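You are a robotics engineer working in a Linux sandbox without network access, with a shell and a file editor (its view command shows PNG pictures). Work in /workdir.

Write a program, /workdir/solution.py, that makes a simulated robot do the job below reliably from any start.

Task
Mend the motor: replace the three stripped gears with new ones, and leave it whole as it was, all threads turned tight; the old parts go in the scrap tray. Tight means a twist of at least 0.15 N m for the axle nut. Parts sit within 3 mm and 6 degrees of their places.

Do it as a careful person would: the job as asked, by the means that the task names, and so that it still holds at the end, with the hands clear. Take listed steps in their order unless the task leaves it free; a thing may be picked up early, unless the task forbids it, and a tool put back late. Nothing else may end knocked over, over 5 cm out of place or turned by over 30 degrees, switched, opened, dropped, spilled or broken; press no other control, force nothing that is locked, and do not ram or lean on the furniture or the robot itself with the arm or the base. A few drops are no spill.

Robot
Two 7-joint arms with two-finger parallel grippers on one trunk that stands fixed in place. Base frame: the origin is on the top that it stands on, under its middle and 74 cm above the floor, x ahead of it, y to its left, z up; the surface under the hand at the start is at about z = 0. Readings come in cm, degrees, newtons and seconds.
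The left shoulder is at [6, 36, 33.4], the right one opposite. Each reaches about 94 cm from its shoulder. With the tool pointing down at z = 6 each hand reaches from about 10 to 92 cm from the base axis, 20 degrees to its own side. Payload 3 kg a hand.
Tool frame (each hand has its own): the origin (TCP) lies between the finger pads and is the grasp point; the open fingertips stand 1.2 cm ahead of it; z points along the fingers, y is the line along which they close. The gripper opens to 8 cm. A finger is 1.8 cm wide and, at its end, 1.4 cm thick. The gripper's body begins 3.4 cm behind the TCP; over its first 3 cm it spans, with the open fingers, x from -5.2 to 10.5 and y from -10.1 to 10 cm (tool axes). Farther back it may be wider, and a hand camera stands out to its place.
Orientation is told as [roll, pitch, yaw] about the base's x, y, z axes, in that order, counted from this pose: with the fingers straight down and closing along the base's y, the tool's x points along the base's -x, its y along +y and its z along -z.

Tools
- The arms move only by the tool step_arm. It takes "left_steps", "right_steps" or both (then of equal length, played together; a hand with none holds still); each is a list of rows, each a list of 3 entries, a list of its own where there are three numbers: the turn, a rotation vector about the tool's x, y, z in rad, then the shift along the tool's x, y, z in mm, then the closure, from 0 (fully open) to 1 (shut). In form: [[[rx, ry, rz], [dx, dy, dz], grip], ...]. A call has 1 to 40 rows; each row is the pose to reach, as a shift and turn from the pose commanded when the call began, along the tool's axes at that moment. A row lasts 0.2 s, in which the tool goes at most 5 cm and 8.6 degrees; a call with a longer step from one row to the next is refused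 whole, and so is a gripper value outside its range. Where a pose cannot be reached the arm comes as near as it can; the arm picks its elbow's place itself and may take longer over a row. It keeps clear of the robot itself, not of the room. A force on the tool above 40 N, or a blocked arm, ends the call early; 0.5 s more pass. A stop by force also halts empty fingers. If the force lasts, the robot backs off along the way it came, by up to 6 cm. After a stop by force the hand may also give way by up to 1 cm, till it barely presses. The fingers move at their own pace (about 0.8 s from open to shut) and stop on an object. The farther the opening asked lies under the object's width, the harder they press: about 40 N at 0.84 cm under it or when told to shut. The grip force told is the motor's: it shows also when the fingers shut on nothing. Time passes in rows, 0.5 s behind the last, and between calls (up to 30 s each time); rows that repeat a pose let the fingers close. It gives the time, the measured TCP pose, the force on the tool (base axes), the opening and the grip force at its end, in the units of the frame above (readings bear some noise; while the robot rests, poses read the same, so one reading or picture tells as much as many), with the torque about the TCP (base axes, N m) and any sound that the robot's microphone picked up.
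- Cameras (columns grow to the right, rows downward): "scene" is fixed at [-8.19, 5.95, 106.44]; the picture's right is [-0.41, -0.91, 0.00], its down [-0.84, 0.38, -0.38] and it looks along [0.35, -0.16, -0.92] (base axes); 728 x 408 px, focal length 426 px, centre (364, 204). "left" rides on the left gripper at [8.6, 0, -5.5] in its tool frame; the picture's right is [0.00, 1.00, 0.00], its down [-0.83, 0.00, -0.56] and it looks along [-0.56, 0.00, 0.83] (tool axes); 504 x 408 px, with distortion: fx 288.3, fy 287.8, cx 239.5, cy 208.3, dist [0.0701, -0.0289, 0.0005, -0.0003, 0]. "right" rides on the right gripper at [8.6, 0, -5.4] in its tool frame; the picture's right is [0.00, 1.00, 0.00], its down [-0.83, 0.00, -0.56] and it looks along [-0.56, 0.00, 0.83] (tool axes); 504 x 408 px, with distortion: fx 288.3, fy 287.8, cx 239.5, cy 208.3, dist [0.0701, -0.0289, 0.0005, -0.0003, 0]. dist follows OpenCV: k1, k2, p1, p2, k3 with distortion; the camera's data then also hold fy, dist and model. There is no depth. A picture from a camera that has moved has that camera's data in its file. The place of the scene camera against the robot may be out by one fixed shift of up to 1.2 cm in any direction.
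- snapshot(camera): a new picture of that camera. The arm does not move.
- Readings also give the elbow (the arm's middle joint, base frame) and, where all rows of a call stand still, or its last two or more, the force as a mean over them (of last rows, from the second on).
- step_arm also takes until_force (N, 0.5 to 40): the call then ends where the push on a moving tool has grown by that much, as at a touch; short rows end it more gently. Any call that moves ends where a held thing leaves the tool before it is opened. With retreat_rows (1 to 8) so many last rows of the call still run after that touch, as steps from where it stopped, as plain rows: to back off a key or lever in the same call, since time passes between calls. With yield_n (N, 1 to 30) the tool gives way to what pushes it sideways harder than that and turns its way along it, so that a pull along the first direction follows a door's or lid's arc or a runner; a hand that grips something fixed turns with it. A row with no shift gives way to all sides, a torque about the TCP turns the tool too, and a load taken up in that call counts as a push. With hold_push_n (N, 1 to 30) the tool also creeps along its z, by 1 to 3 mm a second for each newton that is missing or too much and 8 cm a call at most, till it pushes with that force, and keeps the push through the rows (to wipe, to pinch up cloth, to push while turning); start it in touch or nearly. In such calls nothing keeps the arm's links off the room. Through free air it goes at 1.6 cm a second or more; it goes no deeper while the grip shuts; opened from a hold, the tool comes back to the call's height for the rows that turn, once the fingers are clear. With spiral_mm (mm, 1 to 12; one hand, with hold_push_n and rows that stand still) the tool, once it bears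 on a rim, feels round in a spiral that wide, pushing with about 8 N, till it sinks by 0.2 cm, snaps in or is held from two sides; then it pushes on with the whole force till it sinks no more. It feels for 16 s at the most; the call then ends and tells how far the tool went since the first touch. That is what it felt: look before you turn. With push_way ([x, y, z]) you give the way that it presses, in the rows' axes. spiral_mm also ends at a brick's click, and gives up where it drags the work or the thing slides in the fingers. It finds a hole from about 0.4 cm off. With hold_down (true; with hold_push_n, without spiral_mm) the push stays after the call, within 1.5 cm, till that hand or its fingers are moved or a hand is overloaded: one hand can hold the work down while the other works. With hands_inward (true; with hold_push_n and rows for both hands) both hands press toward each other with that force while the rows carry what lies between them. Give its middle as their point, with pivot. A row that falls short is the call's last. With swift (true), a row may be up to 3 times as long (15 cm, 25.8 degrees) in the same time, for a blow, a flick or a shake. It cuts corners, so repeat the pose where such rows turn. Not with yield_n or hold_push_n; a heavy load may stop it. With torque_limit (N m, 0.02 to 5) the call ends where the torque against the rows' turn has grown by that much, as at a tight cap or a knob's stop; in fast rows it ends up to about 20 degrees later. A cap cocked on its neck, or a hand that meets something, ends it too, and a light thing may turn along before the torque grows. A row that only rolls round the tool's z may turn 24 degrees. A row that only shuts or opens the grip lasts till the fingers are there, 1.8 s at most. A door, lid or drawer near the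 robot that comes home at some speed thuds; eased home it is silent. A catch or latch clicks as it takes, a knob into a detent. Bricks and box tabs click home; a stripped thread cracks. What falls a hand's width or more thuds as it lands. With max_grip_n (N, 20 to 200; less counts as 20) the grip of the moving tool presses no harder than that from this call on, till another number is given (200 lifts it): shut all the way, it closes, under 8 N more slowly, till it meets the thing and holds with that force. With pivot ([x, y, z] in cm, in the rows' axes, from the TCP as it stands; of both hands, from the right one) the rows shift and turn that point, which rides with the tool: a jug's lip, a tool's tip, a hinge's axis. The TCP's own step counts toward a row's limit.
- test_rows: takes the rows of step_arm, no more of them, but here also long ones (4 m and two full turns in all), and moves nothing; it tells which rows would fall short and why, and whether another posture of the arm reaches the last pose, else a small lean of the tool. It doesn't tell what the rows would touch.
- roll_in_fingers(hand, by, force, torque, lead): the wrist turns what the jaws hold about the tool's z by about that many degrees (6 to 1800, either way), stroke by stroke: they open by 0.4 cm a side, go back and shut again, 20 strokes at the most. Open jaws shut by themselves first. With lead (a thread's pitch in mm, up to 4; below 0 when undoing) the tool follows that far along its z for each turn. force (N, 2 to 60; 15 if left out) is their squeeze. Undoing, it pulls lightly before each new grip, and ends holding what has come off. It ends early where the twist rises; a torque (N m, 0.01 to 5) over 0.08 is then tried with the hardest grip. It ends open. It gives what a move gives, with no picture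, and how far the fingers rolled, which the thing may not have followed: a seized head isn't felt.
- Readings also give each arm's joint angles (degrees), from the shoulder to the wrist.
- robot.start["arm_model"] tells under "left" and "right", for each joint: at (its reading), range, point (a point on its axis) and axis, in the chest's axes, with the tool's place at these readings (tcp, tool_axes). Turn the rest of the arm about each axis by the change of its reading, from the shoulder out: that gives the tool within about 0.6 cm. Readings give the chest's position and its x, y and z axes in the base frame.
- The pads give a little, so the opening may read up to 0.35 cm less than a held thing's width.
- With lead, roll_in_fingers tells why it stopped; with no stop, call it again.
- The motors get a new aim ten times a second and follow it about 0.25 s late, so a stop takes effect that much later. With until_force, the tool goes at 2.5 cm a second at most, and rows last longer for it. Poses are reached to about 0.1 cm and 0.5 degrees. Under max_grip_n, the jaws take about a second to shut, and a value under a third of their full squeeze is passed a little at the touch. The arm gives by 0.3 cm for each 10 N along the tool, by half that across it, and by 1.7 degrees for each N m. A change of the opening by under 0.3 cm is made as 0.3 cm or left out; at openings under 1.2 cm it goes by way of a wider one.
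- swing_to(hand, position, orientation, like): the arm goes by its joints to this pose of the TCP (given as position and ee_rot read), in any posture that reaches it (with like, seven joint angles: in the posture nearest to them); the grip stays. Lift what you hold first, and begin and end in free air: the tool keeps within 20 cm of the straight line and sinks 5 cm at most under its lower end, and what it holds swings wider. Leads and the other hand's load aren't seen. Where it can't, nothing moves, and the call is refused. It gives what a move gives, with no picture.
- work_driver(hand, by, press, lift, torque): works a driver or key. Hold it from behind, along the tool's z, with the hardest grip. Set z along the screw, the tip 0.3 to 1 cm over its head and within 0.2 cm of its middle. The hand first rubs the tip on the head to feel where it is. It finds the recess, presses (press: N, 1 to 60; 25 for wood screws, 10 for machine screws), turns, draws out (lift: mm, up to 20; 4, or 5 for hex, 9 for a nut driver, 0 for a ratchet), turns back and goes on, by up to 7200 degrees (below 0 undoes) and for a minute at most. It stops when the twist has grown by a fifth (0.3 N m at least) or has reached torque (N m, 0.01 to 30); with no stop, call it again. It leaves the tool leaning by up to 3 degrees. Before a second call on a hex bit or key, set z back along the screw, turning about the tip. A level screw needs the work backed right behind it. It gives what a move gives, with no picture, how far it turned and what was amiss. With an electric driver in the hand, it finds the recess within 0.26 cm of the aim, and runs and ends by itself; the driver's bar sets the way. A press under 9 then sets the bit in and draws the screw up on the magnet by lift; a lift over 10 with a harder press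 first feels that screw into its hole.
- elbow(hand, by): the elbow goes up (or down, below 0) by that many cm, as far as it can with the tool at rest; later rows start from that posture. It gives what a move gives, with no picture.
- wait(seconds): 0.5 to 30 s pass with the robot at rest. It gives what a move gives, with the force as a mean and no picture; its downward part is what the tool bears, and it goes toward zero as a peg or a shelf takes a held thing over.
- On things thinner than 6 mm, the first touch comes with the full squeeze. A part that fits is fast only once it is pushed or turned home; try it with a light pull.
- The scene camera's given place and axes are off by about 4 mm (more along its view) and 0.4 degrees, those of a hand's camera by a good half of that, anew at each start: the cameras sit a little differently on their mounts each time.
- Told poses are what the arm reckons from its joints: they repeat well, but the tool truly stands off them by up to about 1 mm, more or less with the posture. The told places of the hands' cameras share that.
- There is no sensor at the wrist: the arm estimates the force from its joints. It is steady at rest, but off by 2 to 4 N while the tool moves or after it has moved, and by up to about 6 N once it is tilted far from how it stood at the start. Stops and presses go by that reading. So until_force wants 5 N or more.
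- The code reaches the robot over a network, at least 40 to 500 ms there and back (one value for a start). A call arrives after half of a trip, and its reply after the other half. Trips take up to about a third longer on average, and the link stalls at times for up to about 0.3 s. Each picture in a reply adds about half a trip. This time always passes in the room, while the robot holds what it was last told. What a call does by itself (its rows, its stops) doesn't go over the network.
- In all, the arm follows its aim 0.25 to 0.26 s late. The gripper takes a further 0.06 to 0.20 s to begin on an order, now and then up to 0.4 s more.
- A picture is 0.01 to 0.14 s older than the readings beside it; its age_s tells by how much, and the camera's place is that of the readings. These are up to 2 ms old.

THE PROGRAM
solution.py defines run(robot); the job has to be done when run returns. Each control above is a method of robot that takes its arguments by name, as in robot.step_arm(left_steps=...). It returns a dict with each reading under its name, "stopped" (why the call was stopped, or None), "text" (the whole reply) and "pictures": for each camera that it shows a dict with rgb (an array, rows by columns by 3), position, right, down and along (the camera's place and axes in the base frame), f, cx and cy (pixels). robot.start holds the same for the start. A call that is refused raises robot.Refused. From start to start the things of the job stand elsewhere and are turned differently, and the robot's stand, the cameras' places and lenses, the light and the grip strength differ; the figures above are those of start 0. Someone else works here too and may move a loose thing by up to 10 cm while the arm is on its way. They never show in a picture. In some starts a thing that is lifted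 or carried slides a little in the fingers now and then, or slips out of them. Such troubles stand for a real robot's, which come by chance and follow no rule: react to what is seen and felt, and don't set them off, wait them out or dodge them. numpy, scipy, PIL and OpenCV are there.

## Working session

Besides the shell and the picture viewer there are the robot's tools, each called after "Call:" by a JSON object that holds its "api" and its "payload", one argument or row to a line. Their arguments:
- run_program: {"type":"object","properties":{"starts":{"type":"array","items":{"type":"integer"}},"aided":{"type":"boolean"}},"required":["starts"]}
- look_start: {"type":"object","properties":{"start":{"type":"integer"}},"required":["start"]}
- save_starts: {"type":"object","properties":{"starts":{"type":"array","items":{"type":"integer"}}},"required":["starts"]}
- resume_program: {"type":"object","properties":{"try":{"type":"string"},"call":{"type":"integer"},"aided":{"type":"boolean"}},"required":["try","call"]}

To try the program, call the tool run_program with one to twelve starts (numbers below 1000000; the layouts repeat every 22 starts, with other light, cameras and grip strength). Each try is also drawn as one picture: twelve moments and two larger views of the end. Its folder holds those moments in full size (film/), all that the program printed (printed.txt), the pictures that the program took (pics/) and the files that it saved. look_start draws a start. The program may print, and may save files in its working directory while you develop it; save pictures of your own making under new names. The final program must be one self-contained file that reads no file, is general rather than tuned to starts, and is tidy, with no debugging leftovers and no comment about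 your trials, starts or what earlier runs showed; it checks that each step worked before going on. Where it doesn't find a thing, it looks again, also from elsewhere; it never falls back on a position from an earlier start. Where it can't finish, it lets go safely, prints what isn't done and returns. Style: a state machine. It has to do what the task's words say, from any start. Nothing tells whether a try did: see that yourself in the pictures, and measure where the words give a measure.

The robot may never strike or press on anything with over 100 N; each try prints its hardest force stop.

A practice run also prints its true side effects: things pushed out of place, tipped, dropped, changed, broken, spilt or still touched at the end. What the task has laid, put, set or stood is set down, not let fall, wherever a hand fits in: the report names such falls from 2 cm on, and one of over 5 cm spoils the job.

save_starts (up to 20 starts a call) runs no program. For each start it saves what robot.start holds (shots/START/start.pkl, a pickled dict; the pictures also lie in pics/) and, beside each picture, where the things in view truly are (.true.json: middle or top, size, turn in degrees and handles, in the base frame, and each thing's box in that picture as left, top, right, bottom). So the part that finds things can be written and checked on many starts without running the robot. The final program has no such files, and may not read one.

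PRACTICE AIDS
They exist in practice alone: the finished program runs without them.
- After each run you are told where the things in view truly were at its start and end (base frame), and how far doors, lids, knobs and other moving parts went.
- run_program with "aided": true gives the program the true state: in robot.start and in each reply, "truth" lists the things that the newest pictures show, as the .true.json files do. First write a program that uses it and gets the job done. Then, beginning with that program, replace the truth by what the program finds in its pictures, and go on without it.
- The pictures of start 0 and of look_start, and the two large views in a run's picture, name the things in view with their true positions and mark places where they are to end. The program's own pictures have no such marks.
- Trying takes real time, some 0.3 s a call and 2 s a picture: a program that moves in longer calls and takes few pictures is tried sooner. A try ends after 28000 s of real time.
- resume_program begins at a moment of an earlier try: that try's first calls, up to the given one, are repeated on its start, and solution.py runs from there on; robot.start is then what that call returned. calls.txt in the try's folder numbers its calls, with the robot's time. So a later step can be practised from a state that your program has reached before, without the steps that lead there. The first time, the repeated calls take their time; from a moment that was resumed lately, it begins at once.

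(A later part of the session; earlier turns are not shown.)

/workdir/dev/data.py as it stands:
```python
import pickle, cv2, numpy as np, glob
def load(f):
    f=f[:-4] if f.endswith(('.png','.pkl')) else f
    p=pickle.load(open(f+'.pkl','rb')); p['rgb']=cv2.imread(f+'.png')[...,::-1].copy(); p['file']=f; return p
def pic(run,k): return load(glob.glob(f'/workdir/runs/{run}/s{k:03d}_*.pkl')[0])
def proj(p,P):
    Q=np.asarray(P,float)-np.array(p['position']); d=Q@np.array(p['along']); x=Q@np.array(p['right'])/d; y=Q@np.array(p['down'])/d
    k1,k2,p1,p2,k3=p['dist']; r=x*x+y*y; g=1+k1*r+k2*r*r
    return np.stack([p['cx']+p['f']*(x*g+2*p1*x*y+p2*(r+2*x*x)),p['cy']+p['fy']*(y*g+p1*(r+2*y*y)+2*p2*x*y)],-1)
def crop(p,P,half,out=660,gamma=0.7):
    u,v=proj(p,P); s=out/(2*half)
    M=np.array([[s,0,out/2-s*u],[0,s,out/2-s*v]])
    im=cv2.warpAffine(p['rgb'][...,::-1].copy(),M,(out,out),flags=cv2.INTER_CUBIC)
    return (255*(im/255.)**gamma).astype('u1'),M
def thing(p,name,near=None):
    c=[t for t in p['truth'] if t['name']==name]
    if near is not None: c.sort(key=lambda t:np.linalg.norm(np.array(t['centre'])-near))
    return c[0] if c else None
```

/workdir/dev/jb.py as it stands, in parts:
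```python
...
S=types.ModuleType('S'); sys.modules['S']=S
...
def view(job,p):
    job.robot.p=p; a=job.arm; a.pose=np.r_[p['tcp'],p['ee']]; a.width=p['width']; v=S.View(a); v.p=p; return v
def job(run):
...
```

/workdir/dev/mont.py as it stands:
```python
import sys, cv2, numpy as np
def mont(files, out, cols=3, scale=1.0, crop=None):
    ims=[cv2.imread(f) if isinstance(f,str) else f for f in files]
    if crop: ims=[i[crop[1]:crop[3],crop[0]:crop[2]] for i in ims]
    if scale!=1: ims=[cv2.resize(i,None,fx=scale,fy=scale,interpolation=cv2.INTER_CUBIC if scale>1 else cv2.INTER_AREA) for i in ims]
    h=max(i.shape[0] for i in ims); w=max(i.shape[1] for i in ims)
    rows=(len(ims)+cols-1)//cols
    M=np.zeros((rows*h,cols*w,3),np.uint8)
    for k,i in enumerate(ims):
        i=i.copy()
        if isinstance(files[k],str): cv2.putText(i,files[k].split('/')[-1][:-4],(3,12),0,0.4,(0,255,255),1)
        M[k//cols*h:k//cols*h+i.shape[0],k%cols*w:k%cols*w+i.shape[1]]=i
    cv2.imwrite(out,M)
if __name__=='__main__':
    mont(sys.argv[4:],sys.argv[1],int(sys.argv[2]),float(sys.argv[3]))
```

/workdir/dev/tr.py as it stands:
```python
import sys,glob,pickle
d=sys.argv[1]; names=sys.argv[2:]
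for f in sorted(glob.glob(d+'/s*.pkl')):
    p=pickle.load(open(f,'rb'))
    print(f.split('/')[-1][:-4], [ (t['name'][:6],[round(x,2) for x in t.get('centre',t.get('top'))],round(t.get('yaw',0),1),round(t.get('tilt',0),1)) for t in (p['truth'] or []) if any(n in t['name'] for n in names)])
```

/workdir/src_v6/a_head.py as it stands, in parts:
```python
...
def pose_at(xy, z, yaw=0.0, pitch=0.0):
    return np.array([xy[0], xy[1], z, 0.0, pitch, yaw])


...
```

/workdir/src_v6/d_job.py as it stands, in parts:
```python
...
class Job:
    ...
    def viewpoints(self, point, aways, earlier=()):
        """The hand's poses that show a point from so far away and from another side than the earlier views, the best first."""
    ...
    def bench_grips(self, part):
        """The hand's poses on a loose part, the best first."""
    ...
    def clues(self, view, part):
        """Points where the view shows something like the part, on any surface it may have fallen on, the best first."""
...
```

```bash
cd /workdir && cat src/c_eyes.py
```

```text
# ---------------------------------------------------------------- edge models

def circle(radius, z, centre=(0, 0), count=None):
    """Points on an edge, each with the edge's direction there."""
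    count = count or int(np.clip(24 * radius, 16, 90))
    angles = np.arange(count) * 360 / count
    return np.c_[centre + radius * heading(angles), np.full(count, z), heading(angles + 90), np.zeros(count)]


def segment(start, end, count):
    start, change = np.array(start, float), np.subtract(end, start)
    points = start + np.outer((np.arange(count) + 0.5) / count, change)
    return np.c_[points, np.tile(change / np.linalg.norm(change), (count, 1))]


def around(count, *edges):
    """The edges, mirrored about the x axis and repeated evenly round the z axis."""
    edges = np.vstack(edges)
    edges = np.vstack([edges, edges * [1, -1, 1, 1, -1, 1]]).reshape(-1, 3)
    turns = Rotation.from_euler('z', np.arange(count) * 360 / count, degrees=True).as_matrix()
    return np.vstack([(edges @ turn.T).reshape(-1, 6) for turn in turns])


def rectangle(corners, count):
    return np.vstack([segment(a, b, count) for a, b in zip(corners, np.roll(corners, 1, 0))])


def shell_rims():
    return [circle(6.94, 5.52), circle(6.11, 6.27), circle(5.91, SHELL_DECK), circle(1.71, 8.0),
            around(18, circle(0.15, 5.52, (6.56, 0), 8)[:4])]


class Shape:
    """What a thing looks like: its edges, the colour of a face, the cylinders that hide edges,
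    the likeness that is enough to know it by, its rough outline where that differs,
    and how far it may take on the colours of what it mirrors."""

    def __init__(self, edges, period, colour, face, solids=(), enough=0.35, rough=None, sheen=0.0):
        self.edges, self.period, self.solids, self.enough = np.vstack(edges), period, solids, enough
        self.colour, self.face, self.sheen = colour, face[:, :3], sheen
        self.radius = distance(self.edges, [0, 0]).max()
        self.rough = Shape(rough, 0, colour, face, solids, enough=0.65) if rough else self


def gear_shape(colour):
    bearing_rings = [circle(radius, 1.2, count=24) for radius in (0.4, 0.61, 0.93, 1.1)]
    teeth = around(GEAR_TEETH, segment([1.88, 0.13, 1.2], [2.15, 0.06, 1.2], 2))
    return Shape([*bearing_rings, teeth], TOOTH, colour, circle(1.5, 1.2, count=8), [(1.8, 0, 1.12)],
                 rough=[circle(1.98, 1.2, count=32), circle(1.02, 1.2, count=32)])


SHELL_SOLIDS = ((6.05, 0, 6.25), (6.85, 5.25, 5.4), (1.62, 6, 7.9))
HEX_CORNER, HEX_FLAT = np.array([1.12, 0]), 0.97 * heading(30)
SHAPES = {
    NUT: Shape([circle(0.63, 1.2, count=24), circle(1.25, 0.23),
                around(6, segment([*HEX_CORNER, 1.2], [*HEX_FLAT, 1.2], 3), segment([*HEX_CORNER, 0.26], [*HEX_CORNER, 1.2], 2),
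                       segment([*HEX_CORNER, 0.26], [*HEX_FLAT, 0.26], 2))],
               60, 'grey', circle(0.8, 1.2, count=8), [(0.88, 0, 1.12)], enough=0.3),
    SPACER: Shape([circle(1.09, 1.3), circle(0.65, 1.3, count=24), circle(1.09, 0)],
                  0, 'red', circle(0.87, 1.3, count=8), [(1.07, 0, 1.22)], enough=0.5),
    SHELL: Shape([*shell_rims(), circle(0.62, 8.0)], 20, 'grey', circle(4, 6.5, count=8), SHELL_SOLIDS),
    PLATE: Shape([circle(1.45, 1.4), circle(0.65, 1.4, count=24),
                  around(3, circle(0.89, 0.27, (PIN_CIRCLE, 0), 20)[:5], circle(0.45, 0.27, (PIN_CIRCLE, 0), 12)[:6],
                         segment([1.1, 1.31, 0.27], [3.45, 0.89, 0.27], 8))],
                 120, 'grey', circle(1.05, 1.4, count=8), [(1.43, 0, 1.32)]),
    OLD_GEAR: gear_shape('orange'),
    NEW_GEAR: gear_shape('grey')}


def all_round(kind, underside, solids):
    """A part's shape with the edges of its underside too."""
    shape = SHAPES[kind]
    inside = np.c_[shape.face[:, :2], np.full(len(shape.face), kind.height / 2)]
    return Shape([shape.edges, *underside], shape.period, shape.colour, inside, solids, enough=0.3, sheen=0.9 * (kind is NUT))


GEAR_UNDERSIDE = [SHAPES[NEW_GEAR].edges * [1, 1, 0, 1, 1, 1]]
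ALL_ROUND = {
    NUT: all_round(NUT, [circle(1.25, 0), circle(0.63, 0, count=24)], [(0.88, 0.08, 1.12), (1.15, 0.05, 0.18)]),
    SPACER: all_round(SPACER, [circle(0.65, 0, count=24)], [(1.05, 0.08, 1.22)]),
    SHELL: all_round(SHELL, [], SHELL_SOLIDS),
    PLATE: all_round(PLATE, [circle(0.65, 0, count=24)], [(1.4, 0.08, 1.32)]),
    OLD_GEAR: all_round(OLD_GEAR, GEAR_UNDERSIDE, [(2.1, 0.08, 1.1)]),
    NEW_GEAR: all_round(NEW_GEAR, GEAR_UNDERSIDE, [(2.1, 0.08, 1.1)])}
CLOSED_MOTOR = Shape([*shell_rims(), circle(1.07, 8.0), circle(1.25, 9.45)], 20, 'grey', circle(4, 6.5, count=8),
                     SHELL_SOLIDS + ((1.03, 8, 9.3), (1.2, 9.35, 9.42), (0.9, 9.3, 10.45), (0.55, 10, 10.8)))
CORNERS = np.array([[1, 1], [1, -1], [-1, -1], [-1, 1]])
TRAY = Shape([rectangle(np.c_[CORNERS * TRAY_SIZE / 2, np.full(4, TRAY_RIM)], 20)], 180, 'red',
             np.vstack([rectangle(np.c_[CORNERS * (TRAY_SIZE / 2 - 0.6), np.full(4, TRAY_RIM)], 4), circle(5.5, 3, count=8)]),
             enough=0.5)
LEAFLET = Shape([rectangle([[x, y * LEAFLET_WIDTH / 2, LEAFLET_SLOPE * x]
                            for x, y in (CORNERS + [1, 0]) * [LEAFLET_HEIGHT / LEAFLET_SLOPE / 2, 1]], 20)],
                360, 'grey', segment([3, -18, 3 * LEAFLET_SLOPE], [3, 18, 3 * LEAFLET_SLOPE], 8))


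# ---------------------------------------------------------------- pictures

def sample(image, pixels):
    flat = pixels.reshape(-1, 2).astype(np.float32)
    padded = np.resize(flat, (len(flat) // 1000 + 1, 1000, 2))
    values = cv2.remap(image, padded, None, cv2.INTER_LINEAR, borderMode=cv2.BORDER_REPLICATE)
    return values.reshape(-1, *image.shape[2:])[:len(flat)].reshape(pixels.shape[:-1] + image.shape[2:])


def edge_field(image, blur):
    """For each pixel, a vector at twice the gradient's angle, of length near 1 on a clear edge."""
    smooth = cv2.GaussianBlur(image, (0, 0), blur)
    level = cv2.GaussianBlur(image.mean(2), (0, 0), 2 * blur)[..., None] + 25
    across, down = (cv2.Sobel(smooth, cv2.CV_32F, *order) * blur / (8 * level) for order in ((1, 0), (0, 1)))
    field = np.dstack([(across ** 2 - down ** 2).mean(2), 2 * (across * down).mean(2)])
    return field / (np.linalg.norm(field, axis=2, keepdims=True) + 0.03 ** 2)


def colour_maps(image):
    """Where the picture shows each of the colours that tell the things apart."""
    red, green, blue = np.moveaxis(np.log(cv2.GaussianBlur(image, (0, 0), 0.8) + 3), -1, 0)
    warmth, greenness = red - green, green - (red + blue) / 2
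    table = (greenness > 0.085) & (warmth < 0.07)
    maps = {'table': table, 'red': warmth > 0.6, 'orange': (warmth > 0.22) & (warmth < 0.7),
            'grey': ~table & (abs(warmth - 0.08) < 0.2)}
    return {name: where.astype(np.float32) for name, where in maps.items()}


class View:
    """A picture from a hand's camera."""

    def __init__(self, arm):
        picture = arm.robot.snapshot(camera=arm.name)['pictures'][arm.name]
        self.arm, self.hand, self.yaw, self.opening = arm, frame(arm.pose), arm.pose[5], arm.width
        self.image = picture['rgb'].astype(np.float32)
        self.told = np.eye(4)
        self.told[:3, :3] = np.transpose([picture[key] for key in ('right', 'down', 'along')])
        self.told[:3, 3] = carried(self.hand, arm.camera_place)
        self.focus = np.array([picture['f'], picture.get('fy', picture['f'])])
        self.centre = np.array([picture['cx'], picture['cy']])
        self.lens = picture.get('dist', np.zeros(5))
        self.colours, self.fields = colour_maps(self.image), {}

    @property
    def camera(self):
        return self.told @ frame(self.arm.mount)

    def pixels(self, points):
        camera = self.camera
        seen = (points - camera[:3, 3]) @ camera[:3, :3]
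        x, y = np.moveaxis(np.clip(seen[..., :2] / np.maximum(seen[..., 2:], 0.1), -1.2, 1.2), -1, 0)
        k1, k2, p1, p2, k3 = self.lens
        r2 = x * x + y * y
        gain = 1 + r2 * (k1 + r2 * (k2 + r2 * k3))
        return self.centre + self.focus * np.stack([x * gain + 2 * p1 * x * y + p2 * (r2 + 2 * x * x),
                                                    y * gain + 2 * p2 * x * y + p1 * (r2 + 2 * y * y)], -1)

    def scale(self, point):
        """Pixels to the cm at that point."""
        return self.focus[0] / np.linalg.norm(point[:3] - self.camera[:3, 3])

    def within(self, pixels, border=3):
        return np.all((pixels > border) & (pixels < np.array(self.image.shape[1::-1]) - 1 - border), -1)

    def shows(self, points, solids=()):
        """Which points lie in the picture and behind neither the fingers nor a (pose, cylinder)."""
        eye = self.camera[:3, 3]
        in_hand = carried(np.linalg.inv(self.hand), np.vstack([eye, points]))
        depth = np.linspace(-1.2, 3.3, 16)
        share = (depth - in_hand[0, 2]) / np.minimum(in_hand[1:, 2:] - in_hand[0, 2], -0.01)
        x, y = (in_hand[0, k] + share * (in_hand[1:, k, None] - in_hand[0, k]) for k in (0, 1))
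        flare = np.maximum(depth - 0.8, 0)
        outward = abs(y) - self.opening / 2
        hidden = ((share < 1) & (abs(x) < 1.05 + 0.2 * flare) & (outward > 0.3 * flare - 0.15)
                  & (outward < 1.6 + 0.9 * flare)).any(1)
        rays = (eye - points) / np.linalg.norm(eye - points, axis=1, keepdims=True)
        for pose, (radius, bottom, top) in solids:
            along = points[:, None] + rays[:, None] * np.geomspace(0.12, 14, 40)[:, None]
            inside = carried(np.linalg.inv(frame(pose)), along)
            hidden |= ((distance(inside, [0, 0]) < radius) & (inside[..., 2] > bottom) & (inside[..., 2] < top)).any(1)
        return self.within(self.pixels(points)) & ~hidden

    def visible(self, shape, pose, solids=()):
        own = [(pose, solid) for solid in shape.solids]
        return shape.edges[self.shows(carried(frame(pose), shape.edges[:, :3]), own + list(solids))]

    def coloured(self, colour, points):
        pixels = self.pixels(points)
        return np.where(self.within(pixels), sample(self.colours[colour], pixels), 0.4)

    def tint(self, shape, face):
        """How well the colour at the points of a face suits the shape, up to 1."""
        return shape.sheen + (1 - shape.sheen) * self.coloured(shape.colour, face).mean(-1)

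    def trace(self, edges, pose, shifts=0.0):
        """The edges' pixels and normals in the picture."""
        matrix = frame(pose)
        points = carried(matrix, edges[:, :3]) + shifts
        pixels = self.pixels(points)
        tangents = self.pixels(points + 0.01 * edges[:, 3:] @ matrix[:3, :3].T) - pixels
        normals = tangents[..., ::-1] * [1, -1]
        return pixels, normals / (np.linalg.norm(normals, axis=-1, keepdims=True) + 1e-9)

    def match(self, edges, pose, shifts=0.0, blur=1.0):
        """How well the edges lie on the picture's, up to 1, for each shift of the pose."""
        if blur not in self.fields:
            self.fields[blur] = edge_field(self.image, blur)
        pixels, normals = self.trace(edges, pose, shifts)
        field, (x, y) = sample(self.fields[blur], pixels), np.moveaxis(normals, -1, 0)
        agreement = (field[..., 0] * (x * x - y * y) + field[..., 1] * 2 * x * y) * self.within(pixels)
        return agreement.sum(-1) / max(len(edges), 1)

    def nearest_edges(self, pixels, normals, reach):
        """How far along each normal the picture's edge lies, and how clear it is."""
        steps = np.arange(-reach - 2, reach + 2.1, 0.5)
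        lines = pixels[:, None] + steps[:, None] * normals[:, None]
        sideways = normals[:, None, ::-1] * [1, -1]
        colours = sum(sample(self.image, lines + k * sideways) for k in (-0.7, 0, 0.7)) / 3
        slopes = np.linalg.norm(ndimage.gaussian_filter1d(colours, 1.3, axis=1, order=1), axis=2)
        peaks = (slopes >= np.roll(slopes, 1, 1)) & (slopes >= np.roll(slopes, -1, 1)) & (abs(steps) <= reach)
        clarity = peaks * slopes / (slopes + 0.04 * (colours.mean((1, 2))[:, None] + 25))
        best = np.clip((clarity * np.exp(-0.5 * (steps / reach) ** 2)).argmax(1), 1, len(steps) - 2)
        before, peak, after = (slopes[np.arange(len(best)), best + k] for k in (-1, 0, 1))
        offsets = steps[best] + 0.25 * (after - before) / np.maximum(2 * peak - before - after, 1e-3)
        return offsets, clarity[np.arange(len(best)), best] ** 2


# ---------------------------------------------------------------- fitting models to pictures

LYING = (1, 1, 0.005, 0.05, 0.05, 3)     # spreads of x, y, z, roll, pitch and yaw
HELD = (1, 1, 0.2, 3, 3, 3)
TUMBLED = (1, 1, 1, 15, 15, 15)
MOUNT_SPREAD = (0.25, 0.25, 0.5, 0.3, 0.3, 0.3)


def refine(views, shape, pose, spread, solids=(), reaches=(3, 2, 2, 1.5), with_mount=False):
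    """Moves a model onto the pictures' edges, within the given spread of each of its six numbers.
    With with_mount, the camera's place on its mount is found along with it."""
    arm = views[0].arm
    spread = np.r_[spread, MOUNT_SPREAD if with_mount else ()]
    values = np.r_[pose, arm.mount]
    expected = np.r_[pose, np.zeros(6)][:len(spread)]
    seen = [view.visible(shape, pose, solids) for view in views]

    def traces(values):
        arm.mount = values[6:]
        return [view.trace(edges, values[:6]) for view, edges in zip(views, seen)]

    if min(map(len, seen)) < 10:
        return pose
    for reach in reaches:
        now = traces(values)
        offsets, clarity = np.hstack([view.nearest_edges(*trace, reach) for view, trace in zip(views, now)])
        pixels, normals = np.concatenate(now, 1)
        slopes = np.transpose([((np.concatenate(traces(values + 0.01 * unit), 1)[0] - pixels) * normals).sum(1) * 100
                               for unit in np.eye(12)[:len(spread)]]) * spread
        change, away = np.zeros(len(spread)), (values[:len(spread)] - expected) / spread
        for _ in range(5):
            weights = clarity / (1 + ((offsets - slopes @ change) / (0.3 * reach)) ** 2)
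            change = np.linalg.solve(slopes.T * weights @ slopes + np.eye(len(spread)), slopes.T * weights @ offsets - away)
        values[:len(spread)] += change * spread
    arm.mount = values[6:]
    return values[:6]


def level_shifts(reach, step):
    steps = step * np.arange(-(reach // step), reach // step + 1)
    return np.stack(np.meshgrid(steps, steps, [0]), -1).reshape(-1, 1, 3)


def likeness(view, shape, pose, solids=()):
    """How well the model lies on the picture, up to 1."""
    edges = view.visible(shape, pose, solids)
    face = carried(frame(pose), shape.face)
    face = face[view.shows(face, solids)]
    if not len(edges) or not len(face):
        return 0.0
    return view.match(edges, pose) * view.tint(shape, face) * min(1.0, 2 * len(edges) / len(shape.edges))


def uniqueness(view, shape, pose, solids=()):
    """The likeness, less what is left of it when the model slides off, as it could along a straight edge."""
    slides = circle(shape.radius, 0, count=120)[:, None, :3]
    return likeness(view, shape, pose, solids) - 0.7 * view.match(view.visible(shape, pose, solids), pose, slides).max()


def candidates(view, shape, guess, reach, turn, blur):
    """Poses at the guess's height where the shape's colour and blurred edges are, the best first."""
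    face = carried(frame(guess), shape.face)
    shifts = level_shifts(reach, blur / view.scale(guess))
    shifts = shifts[view.coloured(shape.colour, face + shifts).mean(1) > 0.45]
    shifts = shifts[view.shows(face.mean(0) + shifts[:, 0]) | (distance(shifts[:, 0], [0, 0]) < 1)]
    if not len(shifts):
        return []
    edges = shape.edges[np.linspace(0, len(shape.edges) - 1, 48).astype(int)]
    turn = min(turn, shape.period / 2)
    poses = [turned(guess, by) for by in np.arange(-turn, turn + 0.1, 4.5)]
    scores = np.array([view.match(edges, pose, shifts, blur)
                       * view.coloured(shape.colour, carried(frame(pose), shape.face) + shifts).mean(1) for pose in poses])
    found, best = [], scores.max(0)
    while len(found) < 8 and best.max() > max(0.1, 0.5 * scores.max()):
        k = best.argmax()
        found.append(poses[scores[:, k].argmax()] + np.r_[shifts[k, 0], 0, 0, 0])
        best[distance(shifts[:, 0], shifts[k, 0]) < 0.3 * shape.radius] = 0
    return found


def nudged(view, shape, pose, solids):
    """The best pose within a few pixels, at any turn of a finely repeating shape."""
    edges, scale = view.visible(shape, pose, solids), view.scale(pose)
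    shifts = level_shifts(3.3 / scale, 0.8 / scale)
    turn = shape.period / 2 if shape.period <= 20 else 3
    poses = [turned(pose, by) for by in np.arange(-turn, turn + 0.01, np.degrees(1.2 / (shape.radius * scale)))]
    scores = np.array([view.match(edges, option, shifts) for option in poses])
    k, n = np.unravel_index(scores.argmax(), scores.shape)
    return poses[k] + np.r_[shifts[n, 0], 0, 0, 0]


def locate(view, shape, guess, reach, solids=(), turn=180.0, spread=LYING):
    """The (likeness, pose) of what looks like the shape within reach of a guess, the best first."""
    blur = max(1.4, round(shape.radius * view.scale(guess) / 25, 1))
    found = []
    for pose in candidates(view, shape.rough, guess, reach, turn, blur):
        pose = refine([view], shape.rough, pose, spread, solids, reaches=(2 * blur, blur + 1))
        fine = shape if view.scale(pose) > 10 else shape.rough
        pose = refine([view], fine, nudged(view, fine, pose, solids), spread, solids, reaches=(2, 1.5))
        score = likeness(view, fine, pose, solids)
        if score > fine.enough:
            found.append((score, pose))
    return distinct(found, shape.radius)


def distinct(found, apart):
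    found = sorted(found, key=lambda entry: -entry[0])
    return [(score, pose) for k, (score, pose) in enumerate(found)
            if all(distance(pose, better) > apart for _, better in found[:k])]


def fit_mount(views, shape, guess, depth):
    """Fits a thing's pose and the camera's mount, beginning with the camera so far ahead of its told place."""
    arm = views[0].arm
    arm.mount = np.array([0, 0, depth, 0, 0, 0])
    places, shifts = [], level_shifts(0.5, 0.05)
    for view in views:
        found = candidates(view, shape, guess, 2.5, 0, blur=3.0) or [guess]
        scores = view.match(view.visible(shape, found[0])[::2], found[0], shifts, blur=2.0)
        places += list(found[0][:2] + shifts[scores.argmax(), 0, :2])
    turns = np.vstack([np.c_[np.eye(2), view.hand[:2, :2]] for view in views])
    place, offset = np.linalg.lstsq(turns, places, rcond=None)[0].reshape(2, 2)
    arm.mount[:3] -= (views[0].hand[:3, :2] @ offset) @ views[0].told[:3, :3]
    pose = refine(views, shape, np.r_[place, guess[2:]], LYING, reaches=(5, 4, 3), with_mount=True)
    return sum(likeness(view, shape, pose) for view in views), pose, arm.mount


def calibrate(views, shape, guess):
    """Finds how the camera sits on its mount from views of one thing from several sides, and gives its pose."""
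    fits = [fit_mount(views, shape, guess, depth) for depth in np.linspace(-1.05, 1.05, 7)]
    _, pose, views[0].arm.mount = max(fits, key=lambda fit: fit[0])
    pose = max((turned(pose, by) for by in np.arange(0, shape.period, 0.5)),
               key=lambda option: sum(likeness(view, shape, option) for view in views))
    return refine(views, shape, pose, LYING, with_mount=True)


def in_fingers(view, kind, guess):
    """The pose of a held part, which may have slid or tipped in the fingers; None if it isn't there."""
    shape = SHAPES[kind]
    found = [hit for sunk in (0, 0.35, 0.7) for hit in locate(view, shape, raised(guess, -sunk), 0.6, spread=HELD)]
    if not found:
        return None
    pose = max(found, key=lambda entry: entry[0])[1]
    if kind is SHELL:
        pose[5] = guess[5] + wrap(pose[5] - guess[5], shape.period)
    if abs(pose[2] - guess[2]) > 0.15 or np.linalg.norm(pose[3:5] - guess[3:5]) > 2.5:
        return pose
    return refine([view], shape, np.r_[pose[:2], guess[2:5], pose[5]], LYING)


def on_post(view, kind, home, solids):
    """The pose of a part that is on its axle or pin, at any height; None if it isn't there."""
    found = []
    for z in np.arange(kind.seat, kind.entry + 0.5, 0.5):
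        for score, pose in locate(view, SHAPES[kind], at_height(home, z), 0.4, solids):
            ray = pose[:3] + [0, 0, kind.height] - view.camera[:3, 3]
            pose[:3] += ray * ((home - pose)[:2] @ ray[:2]) / (ray[:2] @ ray[:2])
            if distance(pose, home) < 0.3 and abs(pose[2] - z) < 0.6:
                found.append((score, pose))
    return max(found, key=lambda entry: entry[0])[1] if found else None


def patches(view, kind, guess, reach):
    """The (contrast, place) of patches of a part's size and colour, at the guess's height, the best first."""
    shifts = level_shifts(reach, 0.25 * kind.radius)
    shifts = shifts[view.within(view.pixels(guess[:3] + shifts[:, 0]))]
    inner, outer = (view.coloured(SHAPES[kind].colour, guess[:3] + circle(share * kind.radius, 0, count=12)[:, :3] + shifts).mean(1)
                    for share in (0.6, 1.7))
    contrast = inner - outer
    found = [(contrast[k], guess[:3] + shifts[k, 0]) for k in np.argsort(-contrast)[:150] if contrast[k] > 0.45]
    return [hit for hit in distinct(found, kind.radius) if view.shows(hit[1][None])[0]]


def slants(kind):
    """The angles from the upright near which a part may come to rest."""
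    return (0, 20, 40, 65, 90) if kind.reversible else (0, 20, 45, 107, 180) if kind is NUT else (0, 20)


def attitudes(kind, middle, tip):
    """Poses with the given middle that cover the ways in which a part may lie at that slant."""
    for way in np.linspace(0, 360, 1 + int(20 * np.sin(np.radians(tip)) ** 0.7), endpoint=False):
        for spin in {NUT: (0, 30), PLATE: range(0, 120, 15)}.get(kind, (0,)):
            turn = Rotation.from_euler('ZXZ', [way, tip, spin], degrees=True)
            yield np.r_[middle - turn.apply([0, 0, kind.height / 2]), turn.as_euler('xyz', degrees=True)]


def tumbled(views, kind, middle, solids=(), toward=None):
    """The likeness and pose of a part that lies any way up near a point, from several views of it.
    It may also lie some way along the line from there toward the camera that saw the point."""
    shape, step = ALL_ROUND[kind], max(0.2, 0.07 * kind.radius)
    span = step * np.arange(-7, 8)
    shifts = np.stack(np.meshgrid(span, span, span if toward is None else np.arange(span[0], 3.5, step)), -1).reshape(-1, 1, 3)
    if toward is not None:
        shifts[..., :2] += shifts[..., 2:] * (toward - middle)[:2] / (toward - middle)[2]
        shifts = shifts[middle[2] + shifts[:, 0, 2] > 0.3]
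    blur = round(step * views[0].scale(middle) * 0.6, 1)

    def best_shifted(pose):
        colour = np.mean([view.tint(shape, carried(frame(pose), shape.face) + shifts) for view in views], 0)
        resting = abs(kind.lowest(pose) + shifts[:, 0, 2] - middle[2] + kind.height / 2) < step
        likely = np.argsort(-colour - 0.5 * resting)[:1100]
        seen = [view.visible(shape, pose, solids) for view in views]
        scores = colour[likely] * sum(view.match(edges[::1 + len(edges) // 50], pose, shifts[likely], blur)
                                      for view, edges in zip(views, seen))
        return -scores.max(), pose + np.r_[shifts[likely[scores.argmax()], 0], 0, 0, 0]

    found = []
    for tip in slants(kind):
        for pose in cheapest_first(map(best_shifted, attitudes(kind, middle, tip)))[:3 if tip < 90 else 6]:
            pose = refine(views, shape, pose, TUMBLED, solids, reaches=(2 * blur, 3, 3))
            spun = [pose_of(frame(pose) @ frame(pose_at([0, 0], 0, spin))) for spin in np.linspace(0, shape.period, 9)]
            pose = max(spun, key=lambda option: sum(likeness(view, shape, option, solids) for view in views))
            pose = refine(views, shape, pose, TUMBLED, solids, reaches=(3, 2, 1.5))
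            found.append((np.mean([uniqueness(view, shape, pose, solids) for view in views]), pose))
    score, pose = max(found, key=lambda entry: entry[0])
    if kind.reversible and slant(frame(pose)) > 90:
        pose = pose_of(frame(pose) @ frame(np.array([0, 0, kind.height, 180, 0, 0])))
    return score, pose


def lettering(view, shell):
    """The fine light marks on the shell's top, by radius and by degree of the shell's own angle."""
    radii, angles = np.meshgrid(np.arange(2.6, 5.6, 0.1), np.arange(360), indexing='ij')
    points = carried(frame(shell), np.dstack([radii[..., None] * heading(angles), np.full(radii.shape, SHELL_DECK)]))
    grey = sample(view.image.mean(2), view.pixels(points))
    marks = np.clip(cv2.morphologyEx(np.log(grey + 10), cv2.MORPH_TOPHAT, np.ones((5, 5))) - 0.15, 0, 0.3)
    seen = view.shows(points.reshape(-1, 3), [(shell, (2.0, 6, 8.3)), (shell, (1.5, 8, 11.2))]).reshape(radii.shape)
    return ndimage.gaussian_filter(marks * seen, 1.5, mode=('nearest', 'wrap'))


def by_lettering(view, shell, known):
    """The shell's pose with the one of its eighteen like yaws at which the lettering lies as known."""
    marks = lettering(view, shell)
    return turned(shell, max(range(-180, 180, 20), key=lambda by: (np.roll(marks, -by, 1) * known).sum()))


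class Bench:
    """The bare table, as far as some pictures show it."""
    CORNER, CELLS = np.array([-10, -100]), (110, 200)

    def __init__(self, views):
        cells = np.indices(self.CELLS).reshape(2, -1).T
        points = np.c_[cells + self.CORNER, np.zeros(len(cells))]
        bare = np.any([view.coloured('table', points) > 0.5 for view in views], 0).reshape(self.CELLS)
        bare = ndimage.binary_opening(bare, iterations=2)
        self.map = ndimage.distance_transform_edt(bare) - ndimage.distance_transform_edt(~bare)
        self.far_edge = np.median([np.nonzero(line)[0].max() for line in bare.T if line.any()]) + self.CORNER[0]

    def room(self, points):
        cells = np.clip(np.round(points[..., :2] - self.CORNER).astype(int), 0, np.array(self.CELLS) - 1)
        return self.map[cells[..., 0], cells[..., 1]]

    def clutter(self, points):
        """The gap to whatever covers the table, taken to be twice as high as it is far from bare table."""
        return self.room(points) + 0.5 * points[..., 2]

    def wall(self, points):
        return self.far_edge - points[..., 0]
```

```bash
cd /workdir && python dev/mont.py v/a.png 3 1 runs/035_start224/s010_*.png runs/035_start224/s011_*.png runs/035_start224/s012_*.png runs/035_start224/s015_*.png runs/035_start224/s016_*.png runs/035_start224/s017_*.png; grep -n 'EXAMINE' runs/035_start224/log.txt | head -40; python dev/tr.py runs/035_start224 nut | awk '{print $2,$3,$4,$5,$6,$7,$8}' | uniq -c; python - <<'P'
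import pickle
p=pickle.load(open('/workdir/runs/035_start224/s011_search_axle.pkl','rb'))
for t in p['truth']: print(t)
P
```

```text
91:  . EXAMINE [ 21.69 -10.64   2.1 ] 0.2944986525880805 [  22.46  -14.18    1.26  123.01  -40.1  -125.26]
116:  . EXAMINE [ 26.38 -10.95   2.1 ] 0.10974486227896559 [ 26.72 -11.87   0.71   6.39   0.96  84.17]
125:  . EXAMINE [ 24.98 -25.66   2.1 ] 0.09065264306774429 [ 26.83 -23.56   4.68  42.84 -25.62 -91.69]
136:  . EXAMINE [32.2  42.89  0.6 ] 0.05673718438022444 [  32.64   45.42    3.69 -167.9    15.79  -81.13]
143:  . EXAMINE [40.95 51.02  0.6 ] 0.07339671510216288 [ 42.17  52.06   1.19 183.39 -16.84 -85.16]
153:  . EXAMINE [ 27.01 -11.89   2.1 ] 0.11009597603575585 [ 26.73 -11.67   1.38 107.08 -10.93  13.77]
158:  . EXAMINE [ 26.52 -21.09   0.6 ] 0.08186263906965442 [ 24.42 -16.08   3.6    9.65 -51.41 162.49]
163:  . EXAMINE [ 26.  -18.8   2.1] 0.11561470319004867 [  24.79  -15.96    4.3   106.46    0.79 -141.03]
177:  . EXAMINE [20.57  7.03  0.6 ] 0.07482641671925525 [ 18.73   7.37   2.03  14.58 -21.37 -88.07]
186:  . EXAMINE [38.55 63.52  0.6 ] 0.0590416874038374 [ 36.17  64.72   1.84   5.22 -14.46  75.84]
196:  . EXAMINE [ 25.29 -31.91   2.1 ] 0.1145111432747053 [ 24.98 -32.03   2.57 172.65   1.42 -65.53]
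203:  . EXAMINE [ 32.8  -30.56   0.6 ] 0.059967256468579165 [ 33.24 -30.46   2.04  41.12 -23.99 -95.65]
210:  . EXAMINE [ 32.18 -32.12   0.6 ] 0.05805313416050119 [ 30.83 -32.36   1.2   93.93 -31.35 149.85]
220:  . EXAMINE [ 20.06 -25.67   2.1 ] 0.11864211073841345 [ 22.94 -25.7    4.8   -4.6  -37.09  72.67]
234:  . EXAMINE [ 19.44 -24.11   2.1 ] 0.09757561031120372 [ 19.61 -24.57   2.48  20.31 -44.99   2.46]
241:  . EXAMINE [ 20.76 -17.51   2.1 ] 0.07897400759029441 [ 20.34 -16.26   2.02  -4.26 -48.43 -21.69]
248:  . EXAMINE [ 26.35 -10.83   0.6 ] 0.13462498767185516 [ 26.89 -11.9    0.62  38.58  -0.75 -70.84]
255:  . EXAMINE [ 24.04 -32.53   2.1 ] 0.10790255799630862 [ 24.27 -31.85   4.07  30.55 -35.18 -49.36]
334:  . EXAMINE [15.35 -6.21  0.6 ] 0.09775074053687931 [ 16.26  -3.85   3.59 108.4    5.6   13.99]
341:  . EXAMINE [ 22.48 -28.47   2.1 ] 0.26213716712756974 [  21.26  -31.18    1.49 -178.77    0.06  -85.21]
354:  . EXAMINE [ 23.42 -31.28   2.1 ] 0.3127293041277469 [ 22.29 -29.55   2.76  11.45   2.94 158.55]
362:  . EXAMINE [ 21.54 -27.85   2.1 ] 0.4021733646922065 [ 22.19 -29.3    2.31   1.02  -3.85  12.53]
384:  . EXAMINE [ 21.38 -11.57   2.1 ] 0.27985873305763875 [  22.61  -13.99    1.47 -160.    -64.83  153.77]
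411:  . EXAMINE [ 26.38 -11.26   2.1 ] 0.13829081988098305 [ 26.48 -10.28   2.68 107.61   3.15  18.41]
417:  . EXAMINE [ 25.29 -25.97   2.1 ] 0.14254681892449933 [  26.83  -23.44    4.47   45.53  -12.64 -102.03]
430:  . EXAMINE [41.28 50.02  0.6 ] 0.10151223874804066 [  40.37   51.57    3.46   24.54    8.   -108.8 ]
435:  . EXAMINE [30.66 43.46  0.6 ] 0.09130354256515744 [ 31.6   42.92   2.55 101.01 -39.42 174.81]
444:  . EXAMINE [21.32 -0.91  0.6 ] 0.19366513215757966 [ 19.58   0.7    0.27 127.54 -57.52  56.63]
449:  . EXAMINE [21.32  1.59  0.6 ] 0.21217028888073722 [ 20.08   1.     1.69 123.62 -53.99  61.7 ]
476:  . EXAMINE [15.57 -6.03  0.6 ] 0.14818969703780888 [ 16.52  -4.24   4.87 109.62 -20.94   5.42]
483:  . EXAMINE [ 26.82 -21.03   0.6 ] 0.16978806670877405 [ 25.45 -21.76   0.71  37.12 -27.22 -56.13]
490:  . EXAMINE [12.89 -4.96 12.13] 0.13817839682238345 [ 11.79  -2.77  10.84 109.35 -29.13 -43.22]
495:  . EXAMINE [ 25.29 -31.91   2.1 ] 0.11886113543818608 [ 25.01 -32.05   2.6  175.94  -0.74 -67.85]
503:  . EXAMINE [ 19.44 -25.05   2.1 ] 0.10005832929532184 [ 18.35 -24.69   2.19 109.24 -30.6   67.55]
510:  . EXAMINE [ 20.76 -17.51   2.1 ] 0.1316036628493889 [  18.97  -15.44    5.41   -5.38  -45.43 -174.47]
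518:  . EXAMINE [ 24.04 -32.22   2.1 ] 0.13975494107501815 [ 23.34 -29.7    5.04  46.14   1.81  38.3 ]
525:  . EXAMINE [ 23.11 -31.28   2.1 ] 0.2623277163574681 [ 22.14 -29.48   2.66   8.55 -15.71 157.7 ]
544:  . EXAMINE [32.22 38.63  0.6 ] 0.028765207919178762 [ 34.08  40.18   1.   107.4  -10.14  -1.72]
607:  . EXAMINE [ 32.67 -32.37   0.6 ] 0.054453947894410756 [ 31.08 -31.23   1.52 143.92 -53.23  27.23]
618:  . EXAMINE [10.6   1.81  0.6 ] -0.00041043924432158235 [ 10.44   1.29   4.18 116.67 -49.35 177.14]
      7 [('axle n', [15.0, 2.0, 14.9], -90.0, 0)]
      2 [('axle n', [15.0, 2.0, 15.9], -139.0, 0)]
      1 [('axle n', [15.1, 2.2, 19.5], -146.0, 0)]
      1 [('axle n', [46.1, 25.6, 0.7], -120.0, 6)]
    163 [('axle n', [46.4, 25.9, 0.6], -120.0, 0)]
{'name': 'planet gear', 'centre': [23.6, -14.4, 2.9], 'size': [4.3, 4.3, 1.2], 'yaw': -95.0, 'tilt': 0, 'foot_top_z': [2.3, 3.5]}
{'name': 'planet gear', 'centre': [22.9, -21.8, 2.9], 'size': [4.3, 4.3, 1.2], 'yaw': -64.0, 'tilt': 0, 'foot_top_z': [2.3, 3.5]}
{'name': 'planet gear', 'centre': [22.2, -29.3, 2.9], 'size': [4.3, 4.3, 1.2], 'yaw': -33.0, 'tilt': 0, 'foot_top_z': [2.3, 3.5]}
{'name': 'hub shell', 'centre': [15.0, 2.0, 9.0], 'size': [13.9, 13.9, 8.0], 'yaw': -90.0, 'tilt': 0, 'foot_top_z': [5.0, 13.0]}
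{'name': 'axle nut', 'centre': [46.4, 25.9, 0.6], 'size': [2.5, 2.5, 1.2], 'yaw': -120.0, 'tilt': 0, 'foot_top_z': [0.0, 1.2]}
{'name': 'mot scrap', 'top': [24.6, 22.5, 0.4], 'size': [19.4, 12.4], 'yaw': -101.0}
{'name': 'hub motor leaflet', 'centre': [44.0, 2.0, 13.3], 'size': [42.0, 19.3, 26.5], 'yaw': -90.0, 'tilt': 0, 'foot_top_z': [0.0, 26.5]}
{'name': 'yellow t-shirt', 'centre': [33.1, 54.1, 3.5], 'corners': [[24.5, 49.0, 5.9], [32.9, 44.4, 3.1], [45.5, 55.2, 0.3], [36.1, 65.6, 0.3]], 'top_z': 10.2, 'own_corners': [[27.1, 51.7, 0.1], [32.2, 56.4, 0.1], [43.9, 53.1, 0.1], [35.5, 50.3, 0.1]], 'lies_open': 0.17, 'neck': [34.7, 51.9, 7.6]}
{'name': 'scrap tray', 'centre': [24.6, 22.5, 1.5], 'size': [20.0, 13.0, 3.0], 'yaw': -101.0, 'tilt': 0, 'foot_top_z': [0.0, 3.0]}
```

View /workdir/v/a.png

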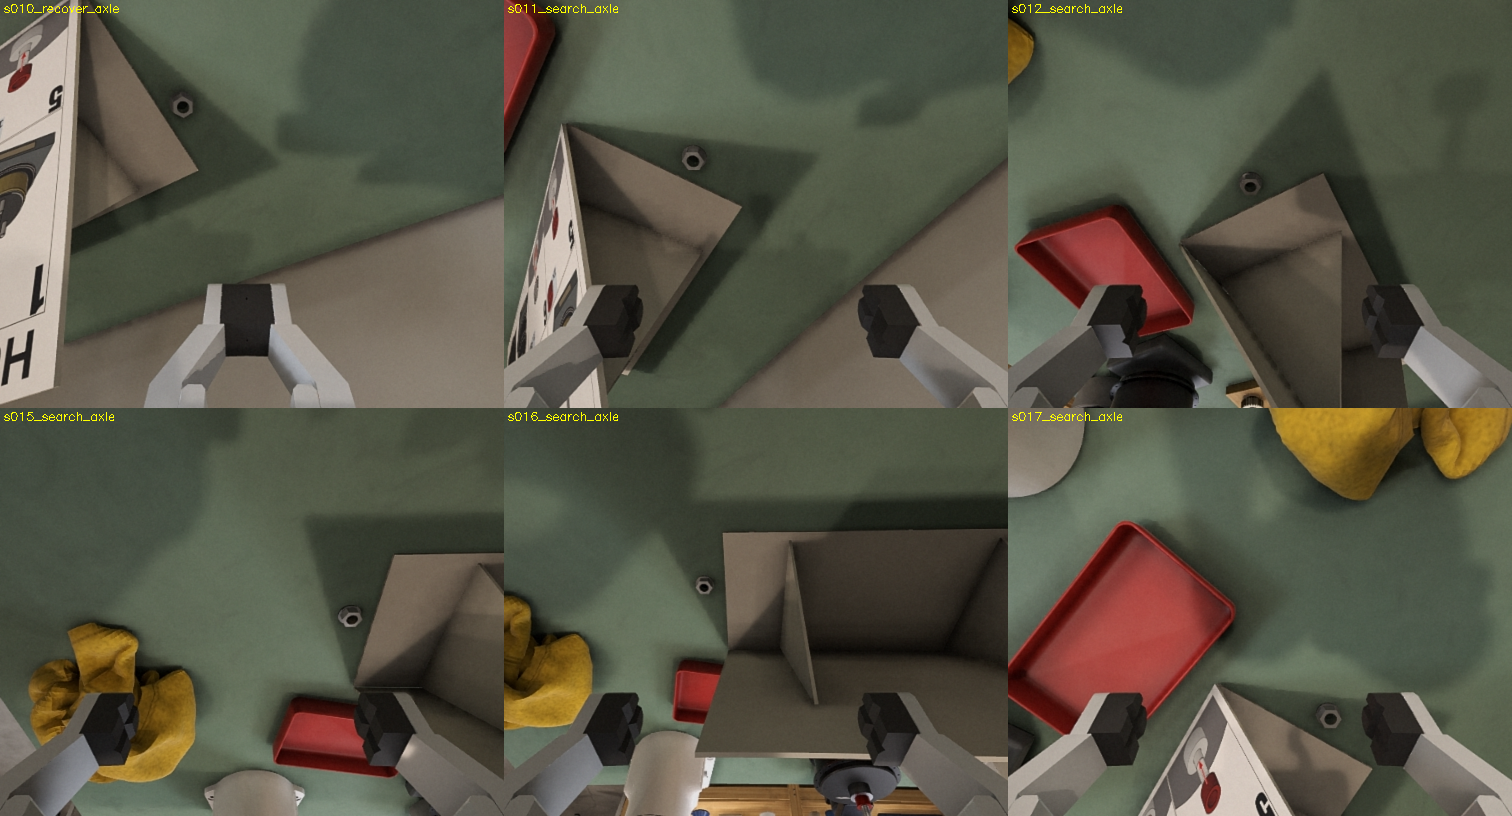

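```bash
cd /workdir && cat > dev/t23.py <<'P'
from jb import *
j=job('035_start224')
for part,x in zip(j.new,j.pegs): part.pose=S.pose_at(x,2.3)
p=load('/workdir/runs/035_start224/s011_search_axle.pkl'); v=view(j,p); j.arm.opening=8
cl=j.clues(v,j.nut); print(cl)
pt=np.array([46.4,25.9,0.6])
print(j.viewpoints(pt,0.6+np.array([6,9,12,17])))
print(j.viewpoints(pt,0.6+np.array([22,28])))
print(j.bench_grips(S.replace(j.nut,pose=S.pose_at(pt,0,0))))
print(j.leaflet)
P
cd dev && python t23.py; cd ..; python dev/tr.py runs/035_start228 gear | sed -n '25,32p' | cut -c1-400; grep -c EXAMINE runs/035_start228/log.txt; grep EXAMINE runs/035_start228/log.txt | head -8; grep EXAMINE runs/035_start231/log.txt | sed -n 4,14p;  grep EXAMINE runs/035_start223/log.txt | head; grep EXAMINE runs/035_start220/log.txt | head
```

```text
[array([46.37, 25.7 ,  0.6 ])]
[]
[array([ 46.15,  26.33,  29.2 ,   0.  ,   0.  , -60.  ]), array([ 46.4,  26.4,  29.2,   0. ,   0. , -90. ]), array([ 45.97,  26.15,  29.2 ,   0.  ,   0.  , -30.  ]), array([  38.52,   21.35,   21.29,    0.  ,   25.  , -150.  ]), array([54.28, 30.45, 21.29,  0.  , 25.  , 30.  ]), array([45.9, 25.9, 29.2,  0. ,  0. ,  0. ]), array([50.95, 33.78, 21.29,  0.  , 25.  , 60.  ]), array([46.4 , 35.  , 21.29,  0.  , 25.  , 90.  ]), array([  40.58,   15.82,   26.73,    0.  ,   25.  , -120.  ]), array([  36.32,   20.08,   26.73,    0.  ,   25.  , -150.  ]), array([52.22, 35.98, 26.73,  0.  , 25.  , 60.  ]), array([46.4 , 37.53, 26.73,  0.  , 25.  , 90.  ]), array([  37.3 ,   25.9 ,   21.29,    0.  ,   25.  , -180.  ]), array([  38.52,   30.45,   21.29,    0.  ,   25.  , -210.  ]), array([  34.77,   25.9 ,   26.73,    0.  ,   25.  , -180.  ]), array([  36.32,   31.72,   26.73,    0.  ,   25.  , -210.  ]), array([  46.83,   25.65,   29.2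 ,    0.  ,    0.  , -210.  ])]
[]
[34.16  2.18 -0.   -0.   -0.02  0.38]
s024_set_aside_retaining [('planet', [22.4, -14.7, 2.9], -88.0, 0), ('planet', [22.7, -22.2, 2.9], -57.0, 0), ('planet', [23.0, -29.7, 2.9], -26.0, 0)]
s025_carry_stripped [('planet', [22.4, -14.7, 2.9], -88.0, 0), ('planet', [22.7, -22.2, 2.9], -57.0, 0), ('planet', [23.0, -29.7, 2.9], -26.0, 0), ('stripp', [11.6, 2.0, 18.0], -180.0, 0), ('stripp', [16.7, -0.9, 8.9], -60.0, 0), ('stripp', [16.7, 4.9, 8.9], 59.0, 0), ('gear b', [22.7, -22.2, 1.5], -88.0, 0)]
s026_recover_stripped [('planet', [22.4, -14.7, 2.9], -88.0, 0), ('planet', [22.7, -22.2, 2.9], -57.0, 0), ('planet', [23.0, -29.7, 2.9], -26.0, 0), ('stripp', [16.7, -0.9, 8.9], -60.0, 0), ('stripp', [16.7, 4.9, 8.9], 59.0, 0), ('gear b', [22.7, -22.2, 1.5], -88.0, 0)]
s027_search_stripped [('planet', [22.4, -14.7, 2.9], -88.0, 0), ('planet', [22.7, -22.2, 2.9], -57.0, 0), ('planet', [23.0, -29.7, 2.9], -26.0, 0), ('stripp', [16.7, -0.9, 8.9], -60.0, 0), ('stripp', [16.7, 4.9, 8.9], 59.0, 0), ('gear b', [22.7, -22.2, 1.5], -88.0, 0)]
s028_search_stripped [('planet', [22.4, -14.7, 2.9], -88.0, 0), ('planet', [22.7, -22.2, 2.9], -57.0, 0), ('planet', [23.0, -29.7, 2.9], -26.0, 0), ('stripp', [15.5, 27.9, 0.6], 137.0, 0), ('stripp', [16.7, -0.9, 8.9], -60.0, 0), ('stripp', [16.7, 4.9, 8.9], 59.0, 0), ('gear b', [22.7, -22.2, 1.5], -88.0, 0)]
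s029_search_stripped [('planet', [22.4, -14.7, 2.9], -88.0, 0), ('planet', [22.7, -22.2, 2.9], -57.0, 0), ('planet', [23.0, -29.7, 2.9], -26.0, 0), ('stripp', [16.7, -0.9, 8.9], -60.0, 0), ('stripp', [16.7, 4.9, 8.9], 59.0, 0), ('gear b', [22.7, -22.2, 1.5], -88.0, 0)]
s030_search_stripped [('planet', [22.4, -14.7, 2.9], -88.0, 0), ('planet', [22.7, -22.2, 2.9], -57.0, 0), ('planet', [23.0, -29.7, 2.9], -26.0, 0), ('stripp', [15.5, 27.9, 0.6], 137.0, 0), ('stripp', [16.7, -0.9, 8.9], -60.0, 0), ('stripp', [16.7, 4.9, 8.9], 59.0, 0), ('gear b', [22.7, -22.2, 1.5], -88.0, 0)]
s031_search_stripped [('planet', [22.4, -14.7, 2.9], -88.0, 0), ('planet', [22.7, -22.2, 2.9], -57.0, 0), ('planet', [23.0, -29.7, 2.9], -26.0, 0), ('gear b', [22.7, -22.2, 1.5], -88.0, 0)]
48
  . EXAMINE [ 19.74 -11.91   2.1 ] 0.1687489409161152 [ 17.85 -13.51   1.54  64.97 -10.03  97.34]
  . EXAMINE [ 25.39 -28.02   2.1 ] 0.14354708525329232 [ 27.18 -29.     1.09 -79.23  -7.41  90.15]
  . EXAMINE [ 21.23 -19.42   2.1 ] 0.12479514761320232 [ 20.1  -18.96   1.49  45.21 -14.72 -73.43]
  . EXAMINE [ 24.63 -11.91   2.1 ] 0.1422101719090158 [  23.74  -12.28    1.16   84.66    7.3  -178.02]
  . EXAMINE [ 25.03 -19.42   2.1 ] 0.11800535589317544 [ 26.8  -19.52   1.3   79.02 -13.41 -84.8 ]
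  . EXAMINE [ 20.68 -20.51   2.1 ] 0.037656133834471625 [ 20.49 -19.75   2.03  51.13  -0.41 -87.22]
  . EXAMINE [ 21.04 -28.02   2.1 ] 0.22109358659229045 [ 20.18 -27.56   2.52 -88.29   5.11  92.43]
  . EXAMINE [22.17 34.75  0.6 ] -0.05990850257453814 [20.81 35.53  1.1   6.63 -0.62 13.13]
  . EXAMINE [ 20.22 -10.74   2.1 ] 0.14361624682251792 [  19.72   -7.69    4.88   40.72   -0.45 -167.  ]
  . EXAMINE [ 25.66 -10.74   2.1 ] 0.027895908418100607 [ 21.75  -8.57   5.16  55.12  -5.41 182.62]
  . EXAMINE [29.21 -3.06  0.6 ] -0.04689461045847229 [24.23 -2.48  3.73 89.98 -4.19 70.09]
  . EXAMINE [ 20.77 -12.37   2.1 ] -0.034727277793456024 [ 21.4  -11.6    4.37  21.61  -4.05 177.59]
  . EXAMINE [ 20.77 -16.17   2.1 ] -0.050645853899461996 [ 19.79 -16.87   1.8   23.36   0.94 144.87]
  . EXAMINE [15.73 -7.32  0.6 ] 0.11976356374634353 [14.96 -3.86  3.01 87.23  1.72  0.  ]
  . EXAMINE [ 21.42 -30.21   2.1 ] 0.1691152412750187 [ 20.87 -29.08   1.63 -88.96 -24.54  89.91]
  . EXAMINE [ 21.91 -21.56   2.1 ] 0.08554779531329952 [ 22.24 -21.68   4.85  41.01   0.87  76.69]
  . EXAMINE [ 20.87 -25.86   2.1 ] 0.07727212851307477 [ 22.18 -27.26   0.7   88.44  -2.43  16.89]
  . EXAMINE [ 26.75 -12.37   2.1 ] 0.02113749295994387 [  24.75  -13.87   -0.15   17.88   -2.79 -103.76]
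  . EXAMINE [ 21.37 -22.65   2.1 ] 0.6869541860345263 [ 23.59 -21.42   2.42  -0.23   0.1   74.91]
  . EXAMINE [35.98  6.26  4.  ] 0.2644123610108041 [  37.63    4.31    1.47   16.69    3.87 -142.94]
  . EXAMINE [16.74 -4.79 12.13] 0.640868126011436 [16.72 -4.95 11.45  0.02  0.7  68.04]
  . EXAMINE [55.17 18.35  4.  ] 0.30182939088294386 [ 53.76  19.35   1.67  17.53  -2.69 112.64]
  . EXAMINE [55.14 19.9   4.  ] 0.28556044566682537 [55.44 19.78  1.48  1.32 -0.69  7.17]
  . EXAMINE [55.11 19.91  4.  ] 0.25505262914624516 [55.2  19.9   1.25  3.21  0.73 10.11]
```

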